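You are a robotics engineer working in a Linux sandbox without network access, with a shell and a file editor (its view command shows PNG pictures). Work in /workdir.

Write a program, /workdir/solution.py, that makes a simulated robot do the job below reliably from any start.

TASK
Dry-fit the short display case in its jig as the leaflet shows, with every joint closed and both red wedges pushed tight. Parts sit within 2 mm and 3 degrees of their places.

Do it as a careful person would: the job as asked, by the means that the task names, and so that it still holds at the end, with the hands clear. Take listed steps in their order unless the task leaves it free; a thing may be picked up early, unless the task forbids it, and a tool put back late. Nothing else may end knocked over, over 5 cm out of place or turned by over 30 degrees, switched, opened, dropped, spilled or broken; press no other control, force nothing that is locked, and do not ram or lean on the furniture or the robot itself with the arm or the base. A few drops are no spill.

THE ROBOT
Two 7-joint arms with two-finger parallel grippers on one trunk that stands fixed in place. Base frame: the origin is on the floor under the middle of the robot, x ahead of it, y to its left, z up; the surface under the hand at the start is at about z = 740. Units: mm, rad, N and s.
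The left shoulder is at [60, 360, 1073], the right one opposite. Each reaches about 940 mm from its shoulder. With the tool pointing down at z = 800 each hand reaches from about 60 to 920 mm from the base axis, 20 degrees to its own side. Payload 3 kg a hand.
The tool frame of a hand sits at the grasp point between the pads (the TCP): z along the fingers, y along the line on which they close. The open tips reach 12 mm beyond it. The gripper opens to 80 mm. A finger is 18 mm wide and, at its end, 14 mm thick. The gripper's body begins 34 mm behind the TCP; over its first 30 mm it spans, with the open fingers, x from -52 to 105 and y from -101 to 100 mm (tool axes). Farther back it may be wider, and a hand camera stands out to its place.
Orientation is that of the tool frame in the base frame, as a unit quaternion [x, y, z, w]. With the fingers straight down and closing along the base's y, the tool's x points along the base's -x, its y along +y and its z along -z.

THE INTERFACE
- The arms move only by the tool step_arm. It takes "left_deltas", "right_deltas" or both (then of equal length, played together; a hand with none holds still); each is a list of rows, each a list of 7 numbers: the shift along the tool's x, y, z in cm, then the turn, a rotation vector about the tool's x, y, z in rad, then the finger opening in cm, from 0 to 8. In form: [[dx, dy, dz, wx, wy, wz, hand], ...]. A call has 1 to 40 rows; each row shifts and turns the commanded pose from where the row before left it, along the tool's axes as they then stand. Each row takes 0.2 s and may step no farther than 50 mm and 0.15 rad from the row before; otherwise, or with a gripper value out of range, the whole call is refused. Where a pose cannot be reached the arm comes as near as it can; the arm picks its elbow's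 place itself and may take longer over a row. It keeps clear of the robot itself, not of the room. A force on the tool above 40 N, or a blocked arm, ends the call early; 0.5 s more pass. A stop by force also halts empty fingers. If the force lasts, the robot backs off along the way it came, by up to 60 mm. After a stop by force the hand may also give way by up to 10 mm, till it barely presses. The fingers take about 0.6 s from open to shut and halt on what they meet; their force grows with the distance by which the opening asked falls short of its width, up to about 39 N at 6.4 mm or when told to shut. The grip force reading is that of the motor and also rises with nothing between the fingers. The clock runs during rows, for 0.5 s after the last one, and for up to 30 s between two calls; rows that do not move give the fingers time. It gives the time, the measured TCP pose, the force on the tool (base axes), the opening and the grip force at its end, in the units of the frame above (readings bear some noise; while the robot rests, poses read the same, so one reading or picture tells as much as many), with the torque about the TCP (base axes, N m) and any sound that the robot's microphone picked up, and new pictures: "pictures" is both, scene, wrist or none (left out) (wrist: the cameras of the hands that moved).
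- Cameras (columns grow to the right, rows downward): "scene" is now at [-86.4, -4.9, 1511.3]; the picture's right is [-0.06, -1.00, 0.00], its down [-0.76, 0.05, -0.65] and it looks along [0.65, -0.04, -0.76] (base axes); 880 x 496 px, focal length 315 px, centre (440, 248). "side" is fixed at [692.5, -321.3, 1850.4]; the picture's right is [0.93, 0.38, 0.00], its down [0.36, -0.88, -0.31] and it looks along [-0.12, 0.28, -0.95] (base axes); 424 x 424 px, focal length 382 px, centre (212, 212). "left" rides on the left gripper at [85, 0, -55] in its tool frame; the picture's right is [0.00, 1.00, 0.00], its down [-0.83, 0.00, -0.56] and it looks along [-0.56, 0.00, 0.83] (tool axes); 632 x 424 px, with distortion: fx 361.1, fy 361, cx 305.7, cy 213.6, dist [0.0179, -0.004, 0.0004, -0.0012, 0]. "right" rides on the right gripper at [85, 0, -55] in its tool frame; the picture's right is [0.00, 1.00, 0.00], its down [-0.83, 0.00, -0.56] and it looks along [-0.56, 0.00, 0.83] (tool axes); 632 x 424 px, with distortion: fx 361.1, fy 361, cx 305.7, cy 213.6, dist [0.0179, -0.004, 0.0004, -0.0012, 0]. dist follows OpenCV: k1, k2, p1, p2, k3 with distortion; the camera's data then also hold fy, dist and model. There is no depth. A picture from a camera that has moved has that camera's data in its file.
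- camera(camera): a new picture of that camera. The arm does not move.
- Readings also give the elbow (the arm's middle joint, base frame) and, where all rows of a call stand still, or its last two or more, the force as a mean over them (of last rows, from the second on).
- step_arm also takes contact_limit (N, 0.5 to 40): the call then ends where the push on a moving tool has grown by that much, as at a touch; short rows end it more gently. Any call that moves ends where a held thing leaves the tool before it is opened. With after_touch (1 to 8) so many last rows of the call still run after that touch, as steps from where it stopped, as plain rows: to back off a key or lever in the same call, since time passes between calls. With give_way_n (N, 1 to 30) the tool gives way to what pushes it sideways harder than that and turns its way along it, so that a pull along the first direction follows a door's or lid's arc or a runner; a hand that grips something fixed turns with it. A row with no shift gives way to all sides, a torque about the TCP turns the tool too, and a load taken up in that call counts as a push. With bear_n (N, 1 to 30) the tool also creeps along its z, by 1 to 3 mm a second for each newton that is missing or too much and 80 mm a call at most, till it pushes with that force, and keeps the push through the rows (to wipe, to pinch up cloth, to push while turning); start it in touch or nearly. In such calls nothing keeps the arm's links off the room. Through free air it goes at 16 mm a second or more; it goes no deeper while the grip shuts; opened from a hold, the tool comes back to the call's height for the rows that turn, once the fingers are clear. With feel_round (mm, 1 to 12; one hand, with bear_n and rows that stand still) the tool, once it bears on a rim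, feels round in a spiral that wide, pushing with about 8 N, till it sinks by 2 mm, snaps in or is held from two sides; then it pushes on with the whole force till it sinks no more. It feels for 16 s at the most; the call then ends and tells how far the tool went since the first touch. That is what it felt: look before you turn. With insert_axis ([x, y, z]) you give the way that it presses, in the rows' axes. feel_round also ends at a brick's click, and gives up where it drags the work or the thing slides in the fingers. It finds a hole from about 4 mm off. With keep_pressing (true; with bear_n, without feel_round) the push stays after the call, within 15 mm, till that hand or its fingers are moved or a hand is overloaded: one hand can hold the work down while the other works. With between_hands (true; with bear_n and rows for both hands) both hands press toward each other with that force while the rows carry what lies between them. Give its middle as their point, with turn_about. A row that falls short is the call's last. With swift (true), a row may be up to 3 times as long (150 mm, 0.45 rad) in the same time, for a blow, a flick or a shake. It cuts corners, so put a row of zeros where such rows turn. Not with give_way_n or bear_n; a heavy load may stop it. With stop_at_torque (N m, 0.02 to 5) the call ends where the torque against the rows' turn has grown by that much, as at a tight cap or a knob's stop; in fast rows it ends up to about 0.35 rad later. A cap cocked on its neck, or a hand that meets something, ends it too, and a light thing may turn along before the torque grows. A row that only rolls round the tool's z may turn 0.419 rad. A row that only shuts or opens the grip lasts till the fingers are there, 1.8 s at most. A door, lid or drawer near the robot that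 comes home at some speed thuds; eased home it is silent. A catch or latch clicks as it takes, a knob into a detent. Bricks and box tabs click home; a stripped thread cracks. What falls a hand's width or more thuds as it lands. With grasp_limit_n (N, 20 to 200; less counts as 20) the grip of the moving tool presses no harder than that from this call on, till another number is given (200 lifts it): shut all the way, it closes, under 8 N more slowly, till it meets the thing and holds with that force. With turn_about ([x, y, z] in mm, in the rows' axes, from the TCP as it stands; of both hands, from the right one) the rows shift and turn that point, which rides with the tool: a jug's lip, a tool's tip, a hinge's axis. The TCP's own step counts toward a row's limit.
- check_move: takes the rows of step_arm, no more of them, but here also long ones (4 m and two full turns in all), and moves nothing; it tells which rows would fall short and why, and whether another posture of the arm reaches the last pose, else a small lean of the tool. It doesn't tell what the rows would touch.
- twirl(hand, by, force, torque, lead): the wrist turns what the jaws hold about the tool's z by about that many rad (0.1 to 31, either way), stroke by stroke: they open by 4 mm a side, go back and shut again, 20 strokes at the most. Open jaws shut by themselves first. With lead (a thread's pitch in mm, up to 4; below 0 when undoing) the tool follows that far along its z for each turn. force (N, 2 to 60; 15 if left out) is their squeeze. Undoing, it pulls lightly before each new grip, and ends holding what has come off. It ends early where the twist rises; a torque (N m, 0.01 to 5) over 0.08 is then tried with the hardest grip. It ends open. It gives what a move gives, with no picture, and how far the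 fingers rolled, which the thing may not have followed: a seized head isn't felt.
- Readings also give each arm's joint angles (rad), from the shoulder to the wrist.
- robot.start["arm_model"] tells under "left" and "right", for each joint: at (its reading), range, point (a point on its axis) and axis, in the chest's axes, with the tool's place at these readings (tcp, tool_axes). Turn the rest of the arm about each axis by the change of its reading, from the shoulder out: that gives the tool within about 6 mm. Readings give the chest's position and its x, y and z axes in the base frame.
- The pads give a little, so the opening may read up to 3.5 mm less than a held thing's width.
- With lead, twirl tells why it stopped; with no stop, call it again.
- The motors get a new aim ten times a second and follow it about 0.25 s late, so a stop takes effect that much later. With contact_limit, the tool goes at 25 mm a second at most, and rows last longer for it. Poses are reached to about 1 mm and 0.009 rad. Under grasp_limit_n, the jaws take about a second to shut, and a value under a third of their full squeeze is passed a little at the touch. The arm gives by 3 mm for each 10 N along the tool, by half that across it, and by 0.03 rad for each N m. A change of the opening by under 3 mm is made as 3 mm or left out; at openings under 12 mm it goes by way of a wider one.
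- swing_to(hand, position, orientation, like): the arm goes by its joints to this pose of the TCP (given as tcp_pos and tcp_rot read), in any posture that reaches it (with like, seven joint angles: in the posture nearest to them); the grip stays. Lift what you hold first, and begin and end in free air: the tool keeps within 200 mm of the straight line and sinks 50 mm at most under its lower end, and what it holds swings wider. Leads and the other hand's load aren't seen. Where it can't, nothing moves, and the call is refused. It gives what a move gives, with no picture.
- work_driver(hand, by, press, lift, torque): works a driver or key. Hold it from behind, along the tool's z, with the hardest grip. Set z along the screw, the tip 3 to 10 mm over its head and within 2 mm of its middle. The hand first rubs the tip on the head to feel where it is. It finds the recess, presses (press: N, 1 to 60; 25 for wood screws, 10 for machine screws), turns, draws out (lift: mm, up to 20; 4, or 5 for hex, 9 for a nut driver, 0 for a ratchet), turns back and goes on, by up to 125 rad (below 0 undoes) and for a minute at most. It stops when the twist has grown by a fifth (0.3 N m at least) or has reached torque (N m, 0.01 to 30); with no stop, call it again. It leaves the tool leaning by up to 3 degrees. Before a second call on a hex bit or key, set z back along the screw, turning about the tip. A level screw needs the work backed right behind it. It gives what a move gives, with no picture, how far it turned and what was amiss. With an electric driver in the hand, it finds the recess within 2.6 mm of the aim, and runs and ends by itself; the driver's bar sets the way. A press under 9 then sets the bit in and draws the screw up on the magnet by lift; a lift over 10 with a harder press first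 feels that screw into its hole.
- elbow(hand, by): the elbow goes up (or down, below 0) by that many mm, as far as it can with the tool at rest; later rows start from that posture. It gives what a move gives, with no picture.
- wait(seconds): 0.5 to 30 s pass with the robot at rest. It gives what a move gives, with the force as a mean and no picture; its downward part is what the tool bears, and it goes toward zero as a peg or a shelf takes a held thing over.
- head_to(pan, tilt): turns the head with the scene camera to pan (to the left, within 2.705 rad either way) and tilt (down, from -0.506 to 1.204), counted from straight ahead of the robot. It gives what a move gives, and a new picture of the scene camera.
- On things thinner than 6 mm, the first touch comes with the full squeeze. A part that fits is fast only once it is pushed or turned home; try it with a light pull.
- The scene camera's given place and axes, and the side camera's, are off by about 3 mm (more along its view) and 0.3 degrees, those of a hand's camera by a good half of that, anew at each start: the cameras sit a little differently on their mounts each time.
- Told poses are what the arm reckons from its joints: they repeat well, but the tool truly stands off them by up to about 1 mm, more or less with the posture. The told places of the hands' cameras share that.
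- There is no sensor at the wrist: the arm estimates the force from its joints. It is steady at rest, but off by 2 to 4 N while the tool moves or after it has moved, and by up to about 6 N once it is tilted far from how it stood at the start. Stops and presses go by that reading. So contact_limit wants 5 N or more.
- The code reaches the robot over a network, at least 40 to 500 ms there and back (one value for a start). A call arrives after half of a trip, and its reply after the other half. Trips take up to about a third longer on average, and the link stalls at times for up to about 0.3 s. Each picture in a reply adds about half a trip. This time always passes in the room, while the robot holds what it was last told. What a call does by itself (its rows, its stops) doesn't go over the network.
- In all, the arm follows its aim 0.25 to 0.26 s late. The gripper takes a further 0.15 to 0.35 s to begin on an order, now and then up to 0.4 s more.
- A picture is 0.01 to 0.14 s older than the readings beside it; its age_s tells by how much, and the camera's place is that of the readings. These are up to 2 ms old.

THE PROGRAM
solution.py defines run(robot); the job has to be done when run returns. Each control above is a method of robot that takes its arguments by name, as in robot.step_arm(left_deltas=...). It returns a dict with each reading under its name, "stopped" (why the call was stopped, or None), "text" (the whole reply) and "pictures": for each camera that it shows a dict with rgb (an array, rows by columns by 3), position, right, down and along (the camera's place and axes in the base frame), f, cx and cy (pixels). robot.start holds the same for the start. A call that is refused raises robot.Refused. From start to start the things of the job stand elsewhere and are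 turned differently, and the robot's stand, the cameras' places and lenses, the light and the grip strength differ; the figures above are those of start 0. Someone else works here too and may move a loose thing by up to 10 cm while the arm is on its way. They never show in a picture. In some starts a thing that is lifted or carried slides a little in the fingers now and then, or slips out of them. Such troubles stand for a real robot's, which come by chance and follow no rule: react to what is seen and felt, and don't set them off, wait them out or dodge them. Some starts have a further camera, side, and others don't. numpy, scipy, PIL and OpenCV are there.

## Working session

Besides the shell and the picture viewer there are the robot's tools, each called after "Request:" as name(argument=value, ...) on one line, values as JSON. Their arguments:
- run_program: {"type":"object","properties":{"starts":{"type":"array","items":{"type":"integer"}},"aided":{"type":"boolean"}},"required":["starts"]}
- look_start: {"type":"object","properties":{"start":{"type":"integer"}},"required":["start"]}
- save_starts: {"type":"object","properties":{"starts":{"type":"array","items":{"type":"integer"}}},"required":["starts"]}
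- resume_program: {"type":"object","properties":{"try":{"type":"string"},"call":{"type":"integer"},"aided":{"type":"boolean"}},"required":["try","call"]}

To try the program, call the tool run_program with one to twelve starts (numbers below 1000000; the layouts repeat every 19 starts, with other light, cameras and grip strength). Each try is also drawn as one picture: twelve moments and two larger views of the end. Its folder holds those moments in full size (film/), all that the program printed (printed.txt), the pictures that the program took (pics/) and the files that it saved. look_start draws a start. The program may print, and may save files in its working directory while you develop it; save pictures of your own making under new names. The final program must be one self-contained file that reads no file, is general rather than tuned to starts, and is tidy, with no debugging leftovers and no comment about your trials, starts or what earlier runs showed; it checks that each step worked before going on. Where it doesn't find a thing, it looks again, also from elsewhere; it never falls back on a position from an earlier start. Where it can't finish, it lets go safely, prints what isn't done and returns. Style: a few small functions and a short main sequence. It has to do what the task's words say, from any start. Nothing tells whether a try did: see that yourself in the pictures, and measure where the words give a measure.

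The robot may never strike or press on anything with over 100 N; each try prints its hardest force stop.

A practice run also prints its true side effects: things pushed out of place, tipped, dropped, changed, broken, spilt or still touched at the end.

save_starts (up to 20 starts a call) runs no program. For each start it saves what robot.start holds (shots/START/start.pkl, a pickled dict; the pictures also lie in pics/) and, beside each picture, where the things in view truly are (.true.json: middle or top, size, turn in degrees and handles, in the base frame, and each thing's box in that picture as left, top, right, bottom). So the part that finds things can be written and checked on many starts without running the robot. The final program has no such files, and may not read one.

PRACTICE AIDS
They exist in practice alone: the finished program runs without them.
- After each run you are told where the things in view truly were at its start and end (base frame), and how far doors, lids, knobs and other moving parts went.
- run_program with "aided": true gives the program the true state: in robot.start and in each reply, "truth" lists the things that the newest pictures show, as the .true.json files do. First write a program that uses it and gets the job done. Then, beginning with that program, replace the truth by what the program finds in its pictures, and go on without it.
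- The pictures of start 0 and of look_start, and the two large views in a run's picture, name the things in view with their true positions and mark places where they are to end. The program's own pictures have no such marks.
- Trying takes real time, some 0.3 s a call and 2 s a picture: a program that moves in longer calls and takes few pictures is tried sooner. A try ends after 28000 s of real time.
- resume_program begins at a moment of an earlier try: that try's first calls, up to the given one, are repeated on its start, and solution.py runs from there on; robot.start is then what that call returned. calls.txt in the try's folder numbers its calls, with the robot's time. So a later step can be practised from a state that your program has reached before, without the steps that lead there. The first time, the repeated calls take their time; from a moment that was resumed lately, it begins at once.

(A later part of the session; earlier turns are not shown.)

```bash
cd /workdir; ls; ls src tmp | head -100; wc -l src/*.py; cat mk.sh
```

```text
lib0.py
mk.sh
pics
runs
shots
solution.py
src
start0
tmp
src:
a_shapes.py
b_vision.py
c_find.py
d_hand.py
e_plan.py
f_bench.py
g_steps.py
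x_dev.py
x_hand.py
x_survey.py
x_test.py

tmp:
a.png
b.png
bundle.py
c.png
col.py
d.png
dev.py
e.png
ed.py
fit.pkl
geo.py
ik.py
meas.py
mont.py
o1.txt
o2.txt
ov0.png
ov1.png
pl.py
plan_draw.py
src_020
src_022
t1.py
t10.py
t11.py
t12.py
t13.py
t14.py
t15.py
t16.py
t17.py
t18.py
t19.py
t2.py
t20.py
t21.py
t22.py
t3.py
t4.py
t5.py
t6.py
t7.py
t8.py
t9.py
w1.png
w12.png
w14.png
w15.png
w16.png
w17.png
w2.png
w3.png
w5.png
w6.png
w7.png
w9.png
world0.pkl
world1.pkl
world10.pkl
world11.pkl
world12.pkl
world13.pkl
world14.pkl
world15.pkl
world16.pkl
world17.pkl
world18.pkl
world2.pkl
world3.pkl
world4.pkl
world5.pkl
world6.pkl
world7.pkl
world8.pkl
world9.pkl
  176 src/a_shapes.py
  165 src/b_vision.py
  250 src/c_find.py
  140 src/d_hand.py
  201 src/e_plan.py
  422 src/f_bench.py
  272 src/g_steps.py
   60 src/x_dev.py
   32 src/x_hand.py
   13 src/x_survey.py
   34 src/x_test.py
 1765 total
#!/bin/bash
# dev build: mk.sh [python lines to append]
cd /workdir
cat src/[a-g]_*.py src/x_dev.py > solution.py
for l in "$@"; do echo "$l" >> solution.py; done
python -m pyflakes solution.py 2>/dev/null; python -c "import solution"
```

```bash
cd /workdir; cat src/a_shapes.py src/b_vision.py
```

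```text
"""Dry-fit the short display case in its jig, in the order of the leaflet.

Lengths are in mm, angles in rad, and poses are 4 x 4 matrices in the base frame. Every part has
its length along its own x, is gripped across its y, and has its origin in the middle of its foot.
"""
from collections import namedtuple
from contextlib import suppress
from copy import copy
from functools import lru_cache
from itertools import cycle, islice, permutations, product

import cv2
import numpy as np
from scipy import ndimage
from scipy.spatial.transform import Rotation

inv = np.linalg.inv
norm = np.linalg.norm
QUARTER = np.pi / 2


class Trouble(Exception):
    """A step did not work out."""


# ---------------------------------------------------------------- poses and solids

def pose(x=0.0, y=0.0, z=0.0, yaw=0.0, pitch=0.0, roll=0.0):
    matrix = np.eye(4)
    matrix[:3, :3] = Rotation.from_euler("xyz", [roll, pitch, yaw]).as_matrix()
    matrix[:3, 3] = x, y, z
    return matrix


def from_twist(twist):
    matrix = pose(*twist[:3])
    matrix[:3, :3] = Rotation.from_rotvec(twist[3:]).as_matrix()
    return matrix


def to_twist(matrix):
    return np.r_[matrix[:3, 3], Rotation.from_matrix(matrix[:3, :3]).as_rotvec()]


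def apply(matrix, points):
    return points @ matrix[:3, :3].T + matrix[:3, 3]


def yaw_of(matrix):
    return np.arctan2(-matrix[0, 1], matrix[1, 1])


def wrap(angle):
    return (angle + np.pi) % (2 * np.pi) - np.pi


FACES = np.array([(0, 3, 2, 1), (4, 5, 6, 7), (0, 1, 5, 4), (1, 2, 6, 5), (2, 3, 7, 6), (3, 0, 4, 7)])
EDGES = [(0, 1), (1, 2), (2, 3), (3, 0), (4, 5), (5, 6), (6, 7), (7, 4), (0, 4), (1, 5), (2, 6), (3, 7)]


def prism(outline, low, high, order=(0, 1, 2)):
    """The eight corners of a four-sided prism; order deals its coordinates out to x, y and z."""
    return np.array([[*corner, level] for level in (low, high) for corner in outline], float)[:, order]


def box(x0, x1, y0, y1, z0, z1):
    return prism([(x0, y0), (x1, y0), (x1, y1), (x0, y1)], z0, z1)


def planes(solids):
    """Outward normals and offsets of the faces of convex solids."""
    corners = solids[:, FACES]
    normals = np.cross(corners[:, :, 2] - corners[:, :, 0], corners[:, :, 3] - corners[:, :, 1])
    normals /= norm(normals, axis=-1, keepdims=True)
    middles = corners.mean(2)
    normals *= np.sign(((middles - solids.mean(1)[:, None]) * normals).sum(-1))[..., None]
    return normals, (normals * middles).sum(-1)


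def clearance(points, solids):
    """For each point, about how far it lies outside the nearest solid."""
    normals, offsets = planes(solids)
    return (np.tensordot(points, normals, (1, 2)) - offsets).max(-1).min(-1)


def hidden(points, eye, solids):
    """Which points the solids hide from the eye."""
    normals, offsets = planes(solids)
    start = (np.tensordot(points, normals, (1, 2)) - offsets + 0.15).astype(np.float32)
    end = (normals @ eye - offsets + 0.15).astype(np.float32)
    crossing = start / np.where(start == end, 1e-6, start - end)
    enters = np.where(start > 0, np.where(end > 0, 2, crossing), 0).max(-1)
    leaves = np.where((start <= 0) & (end > 0), crossing, 1).min(-1)
    return (enters < leaves).any(-1)


class Shape:
    """A rigid shape made of convex solids, with points and directions sampled along its edges."""

    def __init__(self, solids, spacing=1.2):
        self.solids = np.array(solids)
        self.low, self.high = self.solids.min((0, 1)), self.solids.max((0, 1))
        self.middle = (self.low + self.high) / 2
        points, directions = [], []
        for solid in self.solids:
            for a, b in EDGES:
                span = solid[b] - solid[a]
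                count = max(2, int(norm(span) / spacing))
                points += [solid[a] + span * (k + 0.5) / count for k in range(count)]
                directions += [span / norm(span)] * count
        points, directions = np.array(points), np.array(directions)
        u = np.cross(directions, np.where(abs(directions[:, 2:]) > 0.7, [1, 0, 0], [0, 0, 1]))
        v = np.cross(directions, u)
        filled = sum(clearance(points + 0.15 * (a * u + b * v), self.solids) < 0
                     for a in (-1, 1) for b in (-1, 1))
        self.points, self.directions = points[filled % 2 == 1], directions[filled % 2 == 1]


# ---------------------------------------------------------------- the kit

HOUSINGS = 36.0 * np.arange(-3, 4)


def jig_solids():
    """Plate, far fence, left fence, pad and wedge blocks; the origin is under the case's middle."""
    blocks = [prism([(-141.8, y - 39.8), (-122.2, y - 39.8), (-111.3, y + 39.8), (-141.8, y + 39.8)], 0, 13.7)
              for y in (110, -90)]
    return [box(-144.8, 99.2, -189.9, 189.9, -12, 0), box(80.6, 98.3, -179.8, 179.8, 0, 27.6),
            box(-49.6, 80.6, 160.6, 178.5, 0, 27.6), box(-57.8, 57.8, -140.7, 140.7, 0, 6)] + blocks


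def side_solids():
    """A side, with its groove and its housings toward -y."""
    walls = np.r_[-144, np.add.outer(HOUSINGS, [-3.1, 3.1]).ravel(), 144].reshape(-1, 2)
    tails = [(-144, -160, 7.2, 4.8, 24.0, 21.5), (-144, -160, 30.4, 27.9, 47.0, 44.5),
             (144, 160, 7.2, 4.8, 47.0, 44.5)]
    return ([box(-144, 144, -1.6, 8, 0, 52), box(-144, 144, -8, 0, 0, 5.5)]
            + [box(a, b, -8, 0, 12, 52) for a, b in walls]
            + [prism([(root, a), (tip, b), (tip, c), (root, d)], -8, 8, (0, 2, 1))
               for root, tip, a, b, c, d in tails])


def end_solids():
    """An end piece, with its inner face, where the pins are widest, toward -y."""
    pins = [(0, 0, 4.5, 6.9), (22, 24.5, 27.5, 30), (45.1, 47.5, 52, 52)]
    return [box(-64, 64, -8, 8, 0, 52)] + [
        prism([(-8, a), (8, b), (8, c), (-8, d)], x0, x1, (2, 0, 1))
        for x0, x1 in ((-80, -64), (64, 80)) for a, b, c, d in pins]


SHAPES = {
    "jig": Shape(jig_solids(), 1.6),
    "side": Shape(side_solids()),
    "end": Shape(end_solids()),
    "board": Shape([box(-69.5, 69.5, -23.7, 23.7, 0.3, 5.2)]),
    "wedge": Shape([prism([(-39.9, -9.7), (39.9, -20.7), (39.9, 20.9), (-39.9, 20.9)], 0, 23.9)]),
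    "divider": Shape([box(-69.45, 69.45, -2.87, 2.87, 0, 39.8)]),
    "board rack": Shape([box(-160, 160, -108, 108, 0, 6)]
                        + [box(x - 5, x + 5, -105, 105, 6, 15) for x in (-131, -44, 44, 131)], 2),
    "divider rack": Shape([box(-65, 65, -106, 106, 0, 9)] + [box(x - 5, x + 5, -103, 103, 9, 20) for x in (-47, 47)], 2),
    "leaflet": Shape([prism([(0, 6), (2, 6), (143, 273), (141, 273)], -210, 210, (0, 2, 1))], 2),
}
REVERSIBLE = ("board", "divider")


class Body:
    """A thing of known shape. While a hand holds it, its pose counts from that hand's tool."""

    def __init__(self, kind, at, foreseen=False):
        self.kind, self.shape, self.pose = kind, SHAPES[kind], at
        self.hand = self.way = self.tight = None
        self.fitted, self.foreseen = False, foreseen

    def solids(self):
        return apply(self.pose, self.shape.solids)


# ---------------------------------------------------------------- pictures

def camera_pose(picture):
    axes = np.column_stack([picture["right"], picture["down"], picture["along"]])
    return from_twist(np.r_[picture["position"], Rotation.from_matrix(axes).as_rotvec()])


def finger_solids(opening):
    """Both fingers in the tool frame."""
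    half = opening / 2
    return np.array([solid * [1, side, 1] for side in (-1, 1) for solid in (
        box(-9.5, 9.5, half, half + 14.5, -8, 12),
        prism([(half + 1, -8), (half + 16, -5), (half + 28, -36), (half + 1, -36)], -11, 11, (2, 0, 1)))])


class Mount:
    """The pose of a hand's camera in the tool frame, as told and as found, and how it renders grey."""

    def __init__(self, told):
        self.told, self.pose = told, told.copy()
        self.grey = None


class View:
    """One picture of a hand's camera, with the pose that the tool had."""

    def __init__(self, picture, mount, opening, place):
        self.told = camera_pose(picture) @ inv(mount.told)
        self.told[:3, 3] = place
        self.pose = self.told.copy()
        self.mount = mount
        self.lens = np.array([[picture["f"], 0, picture["cx"]], [0, picture.get("fy", picture["f"]), picture["cy"]],
                              [0, 0, 1]])
        rgb = np.asarray(picture["rgb"], np.float32)
        source = cv2.initUndistortRectifyMap(self.lens, np.array(picture.get("dist", [0.0] * 5)), None, self.lens,
                                             rgb.shape[1::-1], cv2.CV_32FC1)
        self.image = cv2.remap(cv2.GaussianBlur(rgb, (0, 0), 0.6), *source, cv2.INTER_CUBIC)
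        self.free = (ndimage.binary_erosion(self.image.max(-1) > 0, iterations=5)
                     & ~self.covered(apply(inv(mount.pose), finger_solids(opening)), 4))

    def camera(self):
        return self.pose @ self.mount.pose

    def project(self, points):
        """Pixels of points given in the camera's frame."""
        return points[..., :2] / np.maximum(points[..., 2:], 1) * self.lens.diagonal()[:2] + self.lens[:2, 2]

    def covered(self, solids, rim):
        """The pixels that solids, given in the camera's frame, cover together with a rim."""
        mask = np.zeros(self.image.shape[:2], np.uint8)
        for solid in solids:
            if solid[:, 2].min() > 20:
                cv2.fillConvexPoly(mask, cv2.convexHull(self.project(solid).round().astype(np.int32)), 1)
        return cv2.dilate(mask, np.ones((2 * rim + 1,) * 2, np.uint8)) > 0

    def shows(self, pixels):
        column, row = np.clip(pixels.round(), 0, np.array(self.free.shape[::-1]) - 1).astype(int).T
        return self.free[row, column]

    @staticmethod
    def sample(pixels, image):
        flat = pixels.reshape(len(pixels), -1, 2).astype(np.float32)
        values = cv2.remap(image, flat, None, cv2.INTER_CUBIC, borderMode=cv2.BORDER_REPLICATE)
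        return values.reshape(*pixels.shape[:-1], -1)

    def placed(self, body):
        """The pose of a body in the camera's frame."""
        return inv(self.mount.pose if body.hand else self.camera()) @ body.pose

    def visible(self, body, bodies):
        """The numbers of a body's edge points that the picture shows; fewer of them where it is far."""
        local = apply(self.placed(body), body.shape.points)
        stride = (local[:, 2] / 60).round().clip(1, 4)
        seen = np.flatnonzero((np.arange(len(local)) % stride == 0) & (local[:, 2] > 20)
                              & self.shows(self.project(local)))
        for other in bodies:
            solids = apply(self.placed(other), other.shape.solids)
            outline, pixels = self.project(solids.reshape(-1, 3)), self.project(local[seen])
            behind = ((pixels > outline.min(0)) & (pixels < outline.max(0))).all(1) | (solids[..., 2].min() < 20)
            if behind.any():
                behind[behind] = hidden(local[seen[behind]], np.zeros(3), solids)
                seen = seen[~behind]
        return seen

    def edges(self, body, seen, reach):
        """For the seen edge points: the way across them, how far off the picture's edge is, and how strong.

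        The offset counts in pixels, or in steps of 0.45 mm where the body is so near that these are longer.
        """
        at = self.placed(body)
        points = apply(at, body.shape.points[seen])
        pixels = self.project(points)
        along = self.project(points + body.shape.directions[seen] @ at[:3, :3].T) - pixels
        along /= np.maximum(norm(along, axis=1, keepdims=True), 1e-6)
        across = along[:, ::-1] * [1, -1] * np.maximum(0.45 * self.lens[0, 0] / points[:, 2:], 1)
        steps = np.arange(-reach - 1, reach + 1.01, 0.5)
        strips = (pixels[:, None, None] + steps[:, None, None] * across[:, None, None]
                  + np.arange(-2, 3)[:, None] * along[:, None, None])
        profile = np.log(self.sample(strips, self.image).mean(2).clip(0) + 25)
        slope = norm(profile[:, 2:] - profile[:, :-2], axis=-1)
        before, here, after = slope[:, :-2], slope[:, 1:-1], slope[:, 2:]
        merit = ((here >= before) & (here >= after)) * np.minimum(here, 0.15)
        best = np.arange(len(points)), (merit * np.exp(-0.5 * (steps[2:-2] / reach) ** 2)).argmax(1)
        bend = np.minimum(before[best] - 2 * here[best] + after[best], -1e-6)
        offset = steps[2:-2][best[1]] + np.clip(0.25 * (before[best] - after[best]) / bend, -0.25, 0.25)
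        return across / (across ** 2).sum(1, keepdims=True).clip(1), offset, merit[best] / 0.15


def edge_terms(view, body, seen, reach):
    """Weighted pixel errors of a body's edges, and how they change with each pose they rest on."""
    across, offset, strength = view.edges(body, seen, reach)
    weight = np.sqrt(0.5 * strength * (strength > 0.3) / (1 + (3 * offset / reach) ** 2) ** 2)
    local = apply(view.placed(body), body.shape.points[seen])
    depth = local[:, 2:]
    pull = np.c_[across, -(across * local[:, :2]).sum(1, keepdims=True) / depth] * view.lens[0, 0] / depth
    chain = {body: (inv(view.placed(body)), 1), view.mount: (np.eye(4), -1)}
    if not body.hand:
        chain[view] = (view.mount.pose, -1)
    slopes = {}
    for owner, (frame, sign) in chain.items():
        force = pull @ frame[:3, :3].T
        slopes[owner] = sign * weight[:, None] * np.c_[force, np.cross(apply(frame, local), force)]
    return weight * offset, slopes


def fit(views, used, bodies, slack, reaches, expected=()):
    """Move the poses named in slack till the used bodies lie on the edges seen.

    Each has its spread round where it is at first, or round the pose that expected gives for it.
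    """
    owners = list(slack)
    first = [dict(expected).get(owner, owner.pose) for owner in owners]
    firmness = 1 / np.concatenate([slack[owner] for owner in owners]) ** 2
    for stage, reach in enumerate(reaches):
        if stage % 3 == 0:
            pairs = [(view, body, view.visible(body, bodies)) for view in views for body in used]
        moved = np.concatenate([to_twist(inv(at) @ owner.pose) for at, owner in zip(first, owners)])
        normal, right = np.diag(firmness), -firmness * moved
        for view, body, seen in pairs:
            if len(seen) > 3:
                errors, slopes = edge_terms(view, body, seen, reach)
                rows = np.hstack([slopes.get(owner, np.zeros((len(errors), 6))) for owner in owners])
                normal, right = normal + rows.T @ rows, right + rows.T @ errors
        for owner, step in zip(owners, np.linalg.solve(normal, right).reshape(-1, 6)):
            owner.pose = owner.pose @ from_twist(step)


def spread(xy, z, tilt, yaw):
    return np.array([xy, xy, z, tilt, tilt, yaw])


def matches(views, body, bodies):
    """For each edge point of a body that a view should show: whether it does."""
    hits = [np.zeros(0, bool)]
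    for view in views:
        seen = view.visible(body, bodies)
        if len(seen):
            _, offset, strength = view.edges(body, seen, 2)
            hits.append((abs(offset) < 1) & (strength > 0.3))
    return np.concatenate(hits)


def support(hits):
    return hits.mean() if len(hits) > 15 else 0.0
```

```bash
cd /workdir; cat src/c_find.py
```

```text
# ---------------------------------------------------------------- finding things

TABLE = 740.0
FLOOR = TABLE - 10
NEAR_RIGHT, FAR_LEFT = np.array([280, -650]), np.array([1080, 850])
BENCH = box(-165, 420, -600, 600, -1, 1)
CELL = 2.0
SEATED, LEVEL, ASKEW = spread(3, 0.5, 0.005, 0.02), spread(6, 0.7, 0.004, 0.1), spread(6, 6, 0.15, 0.1)

# A tint is red over green, green over blue and brightness, against the table's grey, with their leeways.
CHERRY = (0.47, 0.38, 0.13), (0.13, 0.15, 0.45)
WALNUT = (0.30, 0.19, -0.37), (0.13, 0.14, 0.45)
MAPLE = (0.09, 0.17, 0.65), (0.11, 0.11, 0.3)
RED = (0.96, 0.29, -0.26), (0.3, 0.25, 0.6)
GREY = (0.05, 0.10, 0.25), (0.12, 0.14, 0.6)
WHITE = (0.02, 0.03, 0.65), (0.12, 0.14, 0.42)

# The top face looked for: its tint and size, its height over the thing's foot, and that foot's over the table.
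Look = namedtuple("Look", "count tint size top foot")
LOOKS = {
    "jig": Look(1, GREY, (116, 282), 6, 12),
    "side": Look(2, CHERRY, (320, 16), 52, 0),
    "end": Look(2, CHERRY, (160, 16), 52, 0),
    "board": Look(6, WALNUT, (139, 47), 5.2, 16),
    "wedge": Look(2, RED, (80, 40), 24, 0),
    "divider": Look(7, MAPLE, (139, 6), 39.8, 9),
}


def tinted(view, tint, shade=0.0):
    """For each pixel, from 0 to 1: how well it has this tint, in full light or in so much shade."""
    red, green, blue = cv2.split(np.log(view.image.clip(2) / view.mount.grey))
    wanted, leeway = np.float32(tint)
    error = cv2.merge([red - green, green - blue, (red + green + blue) / 3]) - wanted
    error[..., 2] -= error[..., 2].clip(-shade, 0)
    return 1 / (1 + ((error / leeway) ** 2).sum(-1) ** 2)


def level_map(views, layers, corner, span, cell, nearness):
    """The mean of what a layer of each view shows of a level plane, with rows along x and columns along y."""
    shape = tuple(int(length / cell) for length in span)
    total, count = np.zeros((2, *shape), np.float32)
    for view, layer in zip(views, layers):
        warp = view.lens @ (inv(view.camera()) @ pose(*corner))[:3, [1, 0, 3]] * [cell, cell, 1]
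        like, shown = (cv2.warpPerspective(np.float32(image), warp, shape[::-1], flags=cv2.WARP_INVERSE_MAP | 1)
                       for image in (layer, view.free))
        depth = np.add.outer(warp[2, 1] * np.arange(shape[0]), warp[2, 0] * np.arange(shape[1])) + warp[2, 2]
        weight = shown * (depth > 50) * (300 / depth.clip(50)) ** nearness
        total += weight * like
        count += weight
    return total / np.maximum(count, 1.5 if nearness == 1 else 1e-6)


def template(size, yaw):
    """Weights that sum to one over a turned rectangle and to minus one over a rim round it."""
    half = np.ceil((norm(size) / 2 + 14) / CELL)
    x, y = np.mgrid[-half:half + 1, -half:half + 1] * CELL
    gap = np.maximum(abs(x * np.cos(yaw) + y * np.sin(yaw)) - size[0] / 2,
                     abs(y * np.cos(yaw) - x * np.sin(yaw)) - size[1] / 2)
    top, rim = gap < 0, (gap > 2) & (gap < 12)
    return np.float32(top / top.sum() - rim / rim.sum())


def candidates(views, look):
    """Poses at which such a thing seems to stand in its usual way, the likeliest first."""
    corner = np.r_[NEAR_RIGHT, TABLE + look.foot + look.top]
    like = level_map(views, [tinted(view, look.tint) for view in views], corner, FAR_LEFT - NEAR_RIGHT, CELL, 3)
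    yaws = np.radians(np.arange(-90, 90, 3))
    scores = np.array([cv2.filter2D(like, -1, template(look.size, yaw), borderType=cv2.BORDER_CONSTANT)
                       for yaw in yaws])
    best = scores.max(0)
    peaks = np.argwhere((best >= cv2.dilate(best, np.ones((15, 15)))) & (best > 0.2))
    for row, column in sorted(peaks, key=lambda peak: -best[tuple(peak)])[:look.count + 12]:
        yield pose(*corner + [CELL * row, CELL * column, -look.top], yaws[scores[:, row, column].argmax()])


def clearest(views, body, count):
    """The views that show the most of a body, in the most detail."""
    def worth(view):
        local = apply(view.placed(body), body.shape.points)
        return (view.shows(view.project(local)) / local[:, 2].clip(50) ** 2).sum()

    return sorted(views, key=worth, reverse=True)[:count]


def best_fit(views, body, poses, others, slack=LEVEL):
    """Fit a body to the views from each of these poses and keep the best, the first if in doubt; gives its support."""
    results, others = [], [other for other in others if other is not body] + [body]
    for body.pose in poses:
        loose = [copy(view) for view in views]
        fit(loose, [body], others, {body: slack, **{view: spread(0.3, 0.3, 0.0005, 0.0005) for view in loose}},
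            (7, 5, 4, 3, 2, 2))
        hits = matches(loose, body, others)
        results.append(((support(hits) - 0.3) * len(hits) - 2 * bool(results), support(hits), body.pose))
    _, score, body.pose = max(results, key=lambda result: result[0])
    return score


def nudges(sizes):
    """Small moves of a thing, once and twice these sizes along and about each of its axes."""
    return [np.eye(4)] + [from_twist(step * times) for step in np.diag(sizes) if step.any() for times in (-1, 1, -2, 2)]


def track(views, body, others, slack=LEVEL, sizes=(4, 2, 0, 0, 0, 0.04)):
    """Fit a body to the views from round where it is thought to be; gives its support."""
    for _ in range(2):
        score = best_fit(views, body, [body.pose @ nudge for nudge in nudges(sizes)], others, slack)
        if score > 0.8:
            break
    return score


def overlap(body, other):
    """Whether a body's middle line runs through another body."""
    core = body.shape.middle + np.outer([-0.3, 0, 0.3], (body.shape.high - body.shape.low) * [1, 0, 0])
    return clearance(apply(body.pose, core), other.solids()).min() < 1


def find(views, kind, known):
    """The things of a kind that stand in their usual way, apart from the known bodies."""
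    found, turns = [], (0,) if kind in REVERSIBLE else (0, np.pi)
    for at in candidates(views, LOOKS[kind]):
        body = Body(kind, at)
        near = clearest(views, body, 4)
        for shifts in ([(0, 0)], product((0, -5, 5), repeat=2)):
            if len(found) < LOOKS[kind].count and not any(overlap(Body(kind, at), other) for other in known + found):
                poses = [at @ pose(x, y, 0, turn) for (x, y), turn in product(shifts, turns)]
                score = best_fit(near, body, poses, known + found)
                if score > (0.85 if len(poses) <= 2 else 0.72) and not any(overlap(body, other) for other in found):
                    found.append(body)
                if score < 0.3 or body in found:
                    break
    return found


def evidence(view, kind, known):
    """For each pixel: how much it speaks for one more part of this kind, or below zero against it."""
    def uncovered(kinds):
        return ~view.covered([solid for body in known if body.kind in kinds
                              for solid in apply(view.placed(body), body.shape.solids)], 3)

    tint = LOOKS[kind].tint
    like = tinted(view, tint, 0.6)
    return (like * uncovered(["leaflet"] + [other for other, look in LOOKS.items() if look.tint is tint])
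            - (1 - like) * uncovered(("side", "end", "divider", "leaflet")))


def hunt(views, kind, known, corner, span, cell):
    """The poses in which a part, however it lies, best fills the evidence over an area: a random search."""
    layers = [evidence(view, kind, known) for view in views]
    volume = np.stack([level_map(views, layers, np.r_[corner, height], span, cell, 1)
                       for height in np.arange(FLOOR, TABLE + 125, cell)], -1)
    columns = np.indices((*volume.shape[:2], 1))[..., 0].T.swapaxes(0, 1) * cell + np.r_[corner, known[0].pose[2, 3]]
    volume[clearance(apply(inv(known[0].pose), columns.reshape(-1, 3)), BENCH[None]).reshape(volume.shape[:2]) > 10] = -1
    shape, random, count = SHAPES[kind], np.random.default_rng(), 4000
    outline = Shape([box(*np.c_[shape.low - shape.middle, shape.high - shape.middle].ravel())]).points
    outline = outline[::len(outline) // 50]
    outward = np.sign(outline) * (abs(outline) > abs(outline).max(0) - 0.1)
    odds = volume.clip(1e-3).ravel().astype(float) ** 3
    places = np.column_stack(np.unravel_index(random.choice(len(odds), count, p=odds / odds.sum()), volume.shape)) * 1.0
    turns = Rotation.from_euler("xyz", random.uniform(-1, 1, (count, 3)) * [np.pi, 0.5, np.pi]).as_matrix()
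    radii = (shape.high - shape.low)[[[1, 2], [0, 2], [0, 1]]].max(1) / 2
    for stride in (10, 6, 3, 1.5):
        field, scores = ndimage.gaussian_filter(volume, stride / cell / 3), np.full(count, -np.inf)
        points = np.r_[outline - outward * min(stride, 2), outline + outward * (2 + stride)] / cell
        for _ in range(16):
            steps = random.normal(size=(count, 6)) * random.uniform(0, stride, (count, 1))
            moved, turned = places + steps[:, :3] / cell, turns @ Rotation.from_rotvec(steps[:, 3:] / radii).as_matrix()
            cells = (turned @ points.T + moved[..., None]).transpose(1, 0, 2)
            inside, outside = np.hsplit(ndimage.map_coordinates(field, cells, order=1, cval=-1), 2)
            trial = inside.mean(1) - 0.6 * outside.mean(1)
            better = trial > scores
            places[better], turns[better], scores[better] = moved[better], turned[better], trial[better]
        best = np.argsort(-scores)[:count // 2]
        places, turns, count = places[best], turns[best], len(best)
    poses = []
    for place, turn in zip(places, turns):
        at = pose(*np.r_[corner, FLOOR] + place * cell)
        at[:3, :3] = turn
        if len(poses) < 5 and all(norm((at - other)[:3, 3]) + 25 * norm(abs(at[:3, :3].T @ other[:3, :3]) - np.eye(3)) > 6
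                                  for other in poses):
            poses.append(at)
    return poses


def on_table(kind, at):
    """The poses nearest to this one in which a part lies flat on the table; all count from its middle."""
    half = (SHAPES[kind].high - SHAPES[kind].low) / 2
    return [pose(*at[:2, 3], TABLE + half[2 - face % 2], np.arctan2(at[1, 0], at[0, 0]) + turn, 0, face * QUARTER)
            for face, turn in product(range(4), (0, np.pi))]


def find_fallen(views, kind, known, place):
    """A part near a place, in whatever pose; None if the views do not bear one out."""
    foot = pose(*-SHAPES[kind].middle)
    flips = [np.eye(4)] + [pose(yaw=np.pi), pose(pitch=np.pi), pose(roll=np.pi)] * (kind not in REVERSIBLE)
    poses = [at @ flip for at, flip in product(hunt(views, kind, known, place - 220, (440, 440), CELL), flips)]
    body = Body(kind, poses[0] @ foot)
    near, score = clearest(views, body, 6), 0
    for _ in range(6):
        last = score
        score = best_fit(near, body, [at @ foot for at in poses + on_table(kind, poses[0])], known, ASKEW)
        if score < last + 0.01:
            break
        poses = [body.pose @ inv(foot) @ change for change in flips + nudges((5, 5, 5, 0.2, 0.05, 0.05))[1:]]
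    if kind in REVERSIBLE and body.pose[2, 2] < 0:
        body.pose = body.pose @ inv(foot) @ pose(roll=np.pi) @ foot
    log("  fallen", kind, show(body.pose), round(score, 2))
    return body if score > 0.7 and not any(overlap(body, other) for other in known) else None


def rack_under(parts):
    """The rack in which these parts lie, side by side."""
    yaw = np.median([wrap(2 * yaw_of(part.pose)) / 2 for part in parts])
    return Body(parts[0].kind + " rack", pose(*np.mean([part.pose[:2, 3] for part in parts], 0), TABLE, yaw))


def calibrate(views, jig):
    """Find how the cameras sit on the hands, and the jig's exact place, from many views of the jig."""
    jig.pose = pose(*jig.pose[:2, 3], TABLE + 12, yaw_of(jig.pose))
    locked = []
    for view in views:
        seen = Body("jig", jig.pose)
        if track([view], seen, [], spread(5, 5, 0.005, 0.005), (4, 4, 0, 0, 0, 0)) > 0.5:
            view.pose = jig.pose @ inv(seen.pose) @ view.pose
            locked.append(view)
    slack = {jig: spread(5, 0.3, 0.0005, 0.03), **{view.mount: spread(2, 2, 0.004, 0.004) for view in locked},
             **{view: spread(0.4, 0.4, 0.0007, 0.0007) for view in locked}}
    fit(locked, [jig], [jig], slack, (3, 3, 3, 2, 2, 2), {view: view.told for view in locked})
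    log("calibrated", len(locked), show(jig.pose), [round(support(matches([view], jig, [jig])), 2) for view in views[-6:]])


def find_leaflet(views, jig):
    """The leaflet's pose behind the jig: white inside its foot and flanks, and not white outside."""
    corners = SHAPES["leaflet"].solids[0]
    foot, up = (corners[0] + corners[4]) / 2, corners[3] - corners[0]
    border = ([(0, y, 0.02, 0) for y in np.linspace(-200, 200, 15)]
              + [(rise, 210 * side, 0, -6 * side) for rise in np.linspace(0.05, 0.65, 10) for side in (-1, 1)])
    pairs = np.array([[foot + (rise + sign * rise_in) * up + [0, y + sign * y_in, 0] for sign in (1, -1)]
                      for rise, y, rise_in, y_in in border])
    trials = [jig.pose @ pose(x, y, TABLE - jig.pose[2, 3], yaw) for x in range(110, 400, 6)
              for y in range(-150, 151, 6) for yaw in np.radians(range(-12, 13, 3))]
    points = np.array([apply(trial, pairs) for trial in trials], np.float32)
    score = 0
    for view in views:
        pixels = view.project(apply(np.float32(inv(view.camera())), points))
        white = view.sample(pixels, np.where(view.free, tinted(view, WHITE), np.nan))
        score += np.nansum(white[:, :, 0, 0] - white[:, :, 1, 0], 1)
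    return Body("leaflet", trials[np.argmax(score)])
```

```bash
cd /workdir; cat src/d_hand.py src/e_plan.py
```

```text
# ---------------------------------------------------------------- the hands

DOWN = np.diag([-1.0, 1.0, -1.0, 1.0])
TIP, FLANGE = 12.5, 207


def tool_pose(x, y, z, yaw=0.0, pitch=0.0):
    """Fingers down; with yaw 0 the camera is on the robot's side, and pitch makes it look steeper."""
    return pose(x, y, z, yaw, pitch) @ DOWN


def raised(at, height):
    return pose(z=height) @ at


@lru_cache(None)
def gripper(opening):
    """The gripper's body and fingers in the tool frame."""
    return Shape([box(-52, 105, -101, 101, -110, -34), *finger_solids(opening)], 5)


class Hand:
    def __init__(self, robot, name):
        self.robot, self.name = robot, name
        self.side = 1 if name == "left" else -1
        self.shoulder = np.add(robot.start["chest position"], robot.start["arm_model"][name]["point"][0])
        self.drift, self.lag = np.eye(4), np.zeros(3)
        self.opening, self.load = 80.0, None
        self.read(robot.start)
        self.posture = self.joints
        self.aim = self.told.copy()
        self.mount = Mount(inv(self.told) @ camera_pose(robot.start["pictures"][name]))

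    def read(self, reply):
        turn = Rotation.from_quat(reply[self.name + "_tcp_rot"]).as_rotvec()
        self.told = from_twist(np.r_[reply[self.name + "_tcp_pos"], turn])
        self.width = reply[self.name + "_gripper_width"]
        self.force = np.array(reply[self.name + "_wrist_force"])
        self.joints = [float(angle) for angle in reply[self.name + "_joint angles"]]
        self.reply = reply

    def where(self):
        """The tool's pose, with the drift between the arm's reckoning and the jig taken out."""
        return inv(self.drift) @ self.told

    def bearing(self, at):
        return np.arctan2(*(at[:3, 3] - self.shoulder)[1::-1])

    def roll(self, at):
        """How far the wrist's last joint is from the middle of its range with the tool at this pose."""
        return wrap(yaw_of(at) - self.bearing(at) + self.side * np.pi / 4)

    def spare(self, at):
        """How much farther the arm could stretch with the tool at this pose."""
        flange = at[:3, 3] - FLANGE * at[:3, 2] - self.shoulder
        along = flange @ at[:3, 2]
        return 719 - np.hypot(norm(flange - along * at[:3, 2]) - 88, along)

    def drawn_in(self, at):
        """This pose, or one nearer to the shoulder if it is hard to reach."""
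        while self.spare(at) < 12:
            at = pose(*(self.shoulder - at[:3, 3])[:2] * 0.01) @ at
        return at

    def path(self, start, goal, step):
        """Poses that lead from one to another, with the wrist rolling the way that its range allows."""
        turn = self.roll(goal) + self.bearing(goal) - self.roll(start) - self.bearing(start)
        tilt = to_twist(inv(pose(yaw=turn) @ start) @ goal)[3:]
        shift = goal[:3, 3] - start[:3, 3]
        count = int(np.ceil(max(norm(shift) / step, (abs(turn) + norm(tilt)) / min(0.14, step / 60), 1)))
        for share in np.arange(1, count + 1) / count:
            at = pose(yaw=share * turn) @ start @ from_twist(np.r_[0, 0, 0, share * tilt])
            at[:3, 3] = start[:3, 3] + share * shift
            yield at

    def row(self, at):
        """The row that takes the aim to this pose, in the whole tenths of a mm that the robot keeps."""
        twist = to_twist(inv(self.aim) @ at)
        twist = np.r_[twist[:3].round(1), twist[3:].round(4)]
        self.aim = self.aim @ from_twist(twist)
        return [*map(float, (twist * [0.1, 0.1, 0.1, 1, 1, 1]).round(4)), self.opening / 10]

    def move(self, *goals, step=35.0, rest=0, **options):
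        """Go through these poses; tells whether the arm got there without a stop."""
        rows = [self.row(at) for goal in goals for at in self.path(self.aim, pose(*self.lag) @ self.drift @ goal, step)]
        rows += [[0.0] * 6 + [self.opening / 10]] * rest
        for first in range(0, len(rows), 40):
            self.read(self.robot.step_arm(**{self.name + "_deltas": rows[first:first + 40]}, **options))
            stopped = self.reply["stopped"] or "out of reach" in self.reply["text"]
            if stopped:
                log("  STOP", (self.reply["stopped"] or " ".join(l for l in self.reply["text"].split("\n") if "reach" in l))[:110], self.force, self.told[:3, 3])
                self.aim = self.told.copy()
            if self.load and ("left the tool" in self.reply["text"] or not self.holding(self.load)):
                self.load = None
                raise Trouble(f"a part slipped out of the {self.name} hand")
            if stopped:
                return False
        return True

    def go(self, *goals, step=35.0):
        """A move through free air, after which the aim is drawn toward what the arm tells."""
        self.lag = np.zeros(3)
        if not self.move(*goals, step=step, rest=1):
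            raise Trouble(f"the {self.name} arm stopped on its way: {self.reply['stopped'] or 'out of reach'}")
        self.aim = self.aim @ from_twist(0.25 * to_twist(inv(self.aim) @ self.told))

    def wound(self):
        """Whether the elbow has wandered far round from its first posture."""
        return abs(self.joints[2]) > 1

    def unwind(self):
        log("  unwind", self.name, np.array(self.joints))
        place = {"position": self.told[:3, 3].tolist(), "orientation": Rotation.from_matrix(self.told[:3, :3]).as_quat().tolist()}
        with suppress(self.robot.Refused):
            self.read(self.robot.swing_to(hand=self.name, like=self.posture, **place))
            self.aim = self.told.copy()
        log("  unwound", np.array(self.joints), self.told[:3, 3], self.reply["stopped"])

    def steer(self, goals, axes):
        """Slide through poses; after each, aim ahead by what friction holds the tool back along these axes."""
        for goal in goals:
            if not self.move(goal, step=2, rest=1, contact_limit=15):
                return False
            log("    steer", (self.where() - goal)[:3, 3], self.force)
            self.lag = (self.lag + 0.7 * (goal - self.where())[:3, 3] * axes).clip(-2, 2)
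        return True

    def grip(self, opening):
        self.opening, self.load = float(opening), None
        self.move(rest=3)

    def holding(self, width):
        return abs(self.width - width) < 0.12 * width + 1.5

    def look(self):
        reply = self.robot.camera(camera=self.name)
        view = View(reply["pictures"][self.name], self.mount, self.width, self.told[:3, 3])
        view.pose = inv(self.drift) @ view.told
        return view

# ---------------------------------------------------------------- choosing a grasp

# Width across the pads and the play to open with; the pads' line in the part's frame; and the choices of
# height, of place along the part, of pitch in the pads, and of tipping or twisting the part as they close.
Grip = namedtuple("Grip", "width play line heights offsets pitches tips twists")
LEANS = np.radians([0, -10, 10, -20, 20, -26, 26])
TIPS = np.radians([0, -6, 6, -12, 12, -17, 17, -22, 22])
GRIPS = {
    "side": Grip(16, 10, pose(), (43, 50), (0, -36, 36, -72, 72), LEANS[:5], TIPS, (0,)),
    "end": Grip(16, 10, pose(), (43, 50), (0, -30, 30), LEANS[:5], TIPS, (0,)),
    "board": Grip(47.6, 10, pose(), (14.3,), (-64, 64), (0,), (0,), (0,)),
    "wedge": Grip(38, 10, pose(y=2.8, yaw=-0.07), (23, 29), (0, -18, 18), np.r_[LEANS[:5], -0.52, 0.52], TIPS[:5],
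                  (0, -0.25, 0.25, -0.5, 0.5)),
    "divider": Grip(5.8, 8, pose(), (34,), (0, -20, 20, -40, 40), LEANS[:5], (0,), (0,)),
}

EASY, DEAR, HOPELESS = 45, 70, 1000

# The tool's pose in a part's frame as it is held and as it is picked, the face of the part that is down,
# the width between the pads and the opening to pick it with.
Way = namedtuple("Way", "hold pick face width opening cost")
Grasp = namedtuple("Grasp", "hand part way goal cost")


def section(kind, face):
    """The width and height of a part that lies on one of its four long faces, of which 0 is its proper foot."""
    return (GRIPS[kind].width, SHAPES[kind].high[2])[::-1 if face % 2 else 1]


def sole(kind, face):
    """The middle of that face in the part's frame, with z into the part."""
    middle = GRIPS[kind].line @ pose(z=SHAPES[kind].high[2] / 2)
    return middle @ pose(roll=face * QUARTER) @ pose(z=-section(kind, face)[1] / 2)


def uprightness(part, face=0):
    return (part.pose @ sole(part.kind, face))[2, 2]


def ways_of(grip, kind, face):
    """The ways to hold a part between the pads that a grip's choices give."""
    ways, top = [], section(kind, face)[1]
    for height, offset, pitch, tip, twist, turn in product(*grip[3:], (0, np.pi)):
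        hold = grip.line @ tool_pose(offset, 0, height, turn, pitch)
        depth, slant = top - height + TIP, grip.width / 2 * abs(np.tan(tip))
        pivot = grip.line @ pose(offset, 0, top - depth / 2)
        rise = max(slant - (top - depth / 2) * (1 - np.cos(tip)), 0)
        pick = pivot @ pose(z=rise, yaw=twist, roll=tip) @ inv(pivot) @ hold
        opening = grip.width / np.cos(tip) / np.cos(twist) + depth * abs(np.tan(tip)) + 22 * abs(np.tan(twist))
        cost = height - grip.heights[0] + 0.4 * abs(offset) + 100 * abs(pitch) + 120 * abs(tip) + 80 * abs(twist)
        if depth - slant - rise > 2.5:
            ways += [Way(pose(yaw=flip) @ hold, pick, face, grip.width, round(opening + grip.play), cost)
                     for flip in ((0, np.pi) if kind in REVERSIBLE and not face else (0,))]
    return ways


@lru_cache(None)
def holds(kind):
    """The ways to hold a part for fitting it."""
    return ways_of(GRIPS[kind], kind, 0)


@lru_cache(None)
def rescue_holds(kind, face):
    """The ways to hold a part that has fallen on this face, some of them with little play."""
    (width, top), far = section(kind, face), min(SHAPES[kind].high[0] - 7, 56)
    low = max(top - 9, 14.3)
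    grip = Grip(width, 10, sole(kind, face), (low, low + 1.2, low + 6, top + 8.5),
                far * np.array([0, -0.5, 0.5, -1, 1]), LEANS, TIPS[:5], (0,))
    ways = ways_of(grip, kind, face)
    return ways + [way._replace(opening=way.opening - 6, cost=way.cost + 20) for way in ways]


def gap(shape, at, bodies, least=10.0):
    """The distance between a shape at this pose and the bodies, where it is under the least one given."""
    points = apply(at, shape.points)
    low, high = points.min(0) - least, points.max(0) + least
    for body in bodies:
        solids = body.solids()
        if (solids.min((0, 1)) < high).all() and (solids.max((0, 1)) > low).all():
            least = min(least, clearance(points, solids).min(),
                        clearance(apply(inv(at) @ body.pose, body.shape.points[::5]), shape.solids).min())
    return least


def room(opening, at, bodies):
    """How far the gripper keeps from the bodies and the table."""
    shape = gripper(opening)
    height = apply(at, shape.solids)[..., 2].min() - TABLE + 0.6
    return gap(shape, at, bodies, min(height, 10)) if height > 0 else height


def strain(hand, at, spare):
    """A cost for working near the arm's limits, and an endless one beyond them."""
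    left, roll = hand.spare(at) - spare, np.degrees(abs(hand.roll(at)))
    if left < 0 or roll > 155 or at[2, 2] > -0.65 or at[0, 3] - FLANGE * at[0, 2] < 320:
        return np.inf
    return max(30 - left, 0) + max(roll - 100, 0) / 3


def can_pick(part, way, others):
    """Whether the gripper has room round a part."""
    return (clearance(apply(inv(way.hold), part.shape.points), gripper(way.opening).solids[:1]).min() > 2
            and room(way.opening, part.pose @ way.pick, others) > 2)


def can_put(way, goal, others):
    """Whether the gripper has room to let a part go at a pose."""
    return room(round(way.width + 8), goal @ way.hold, others) > 0.5


def plan(hands, parts, ways, goal, bodies, dearest=HOPELESS):
    """The cheapest grasp that brings one of the parts to a pose, or just lifts it, if there is any."""
    options = []
    for hand, part, way in product(hands, parts, [way for way in ways if way.cost < dearest]):
        cost = way.cost + strain(hand, part.pose @ way.pick, 6)
        if cost < dearest and goal is not None:
            cost += strain(hand, goal @ way.hold, 14)
            cost += 3 * abs(yaw_of(goal @ way.hold)) + 0.01 * norm((part.pose - goal)[:2, 3])
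        if cost < dearest:
            options.append(Grasp(hand, part, way, goal, cost))
    for grasp in sorted(options, key=price):
        others = [body for body in bodies if body is not grasp.part]
        if can_pick(grasp.part, grasp.way, others) and (goal is None or can_put(grasp.way, goal, others)):
            return grasp
    return None


def price(grasp):
    return grasp.cost if grasp else HOPELESS


def half_taken(kind, way):
    """The half of a part's length, 1 or -1, to which the gripper's body keeps; 0 if it is over the middle."""
    along = apply(inv(GRIPS[kind].line) @ way.hold, gripper(0).solids[0])[:, 0]
    return int(along.min() > 0.5) - int(along.max() < -0.5)


def taking_way(kind, given):
    """The way for the other hand to take a held part by its free half, a quarter turn nearer to upright."""
    face = 1 if given.face == 2 else 0
    on_table = pose(z=TABLE) @ inv(sole(kind, face))
    return next(way for way in sorted(rescue_holds(kind, face), key=price)
                if half_taken(kind, way) == -half_taken(kind, given) and can_put(way, on_table, []))


def spots(part, face, others, area):
    """Free places to stand a part on this face within an area of the table, the least changed first."""
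    def cells(points):
        return ((points[..., :2] - NEAR_RIGHT) / CELL).round().astype(np.int32).clip(0, np.array(free.shape) - 1)

    free = np.zeros(((FAR_LEFT - NEAR_RIGHT) / CELL).astype(int), np.uint8)
    cv2.fillConvexPoly(free, cv2.convexHull(cells(area)[:, ::-1].copy()), 1)
    for solid in [solid for body in others for solid in body.solids()]:
        cv2.fillConvexPoly(free, cv2.convexHull(cells(solid)[:, ::-1].copy()), 0)
    free = ndimage.distance_transform_edt(np.pad(free[1:-1, 1:-1], 1)) * CELL > section(part.kind, face)[0] / 2 + 12
    near, found = part.pose @ sole(part.kind, face), []
    places = near[:2, 3] + np.mgrid[-500:501:25, -700:701:25].reshape(2, -1).T
    for turn in np.radians(range(-165, 181, 15)):
        middle_line = apply(pose(yaw=yaw_of(near) + turn), np.outer(np.linspace(-1, 1, 17), [part.shape.high[0], 0, 0]))
        fits = free[tuple(cells(places[:, None] + middle_line[:, :2]).T)].all(0)
        found += [(norm(place - near[:2, 3]) + 70 * abs(turn), *place, turn) for place in places[fits]]
    for _, x, y, turn in sorted(found):
        yield pose(x, y, TABLE, yaw_of(near) + turn) @ inv(sole(part.kind, face))


def removal(hands, part, suits, bodies, area):
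    """A grasp that takes a part to the nearest free place that suits."""
    others = [body for body in bodies if body is not part]
    standing = [body for body in others if not body.foreseen]
    lift = plan(hands, [part], holds(part.kind), None, standing)
    if lift is None:
        return None
    ways = [way for way in holds(part.kind) if way.cost < lift.cost + 25
            and min(strain(hand, part.pose @ way.pick, 6) for hand in hands) < np.inf and can_pick(part, way, standing)]
    for spot in spots(part, 0, others, area):
        grasp = plan(hands, [part], ways, spot, standing, lift.cost + 25)
        if grasp and suits(Body(part.kind, spot), others):
            return grasp
    return None


def rearrangement(hands, wanted, goal, bodies, area):
    """The easiest move of a loose part that helps to fetch one of the wanted parts: of itself or of one in its way."""
    ways, standing = holds(wanted[0].kind), [body for body in bodies if not body.foreseen]

    def handy(moved, others):
        return plan(hands, [moved], ways, goal, [body for body in others if not body.foreseen], EASY)

    def aside(moved, others):
        return (gap(moved.shape, moved.pose, wanted, 110) >= 110
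                and plan(hands, [moved], holds(moved.kind), None, others, EASY))

    lift = price(plan(hands, wanted, ways, None, standing))
    moves = [removal(hands, part, handy, bodies, area) for part in wanted if part.kind not in REVERSIBLE]
    for part in standing if lift > EASY else ():
        if part.kind in ("side", "end", "wedge") and not part.fitted and gap(part.shape, part.pose, wanted, 110) < 110:
            if part not in wanted and price(plan(hands, wanted, ways, None, [body for body in standing if body is not part])) < lift - 15:
                moves.append(removal(hands, part, aside, bodies, area))
    return min(moves, key=price, default=None)
```

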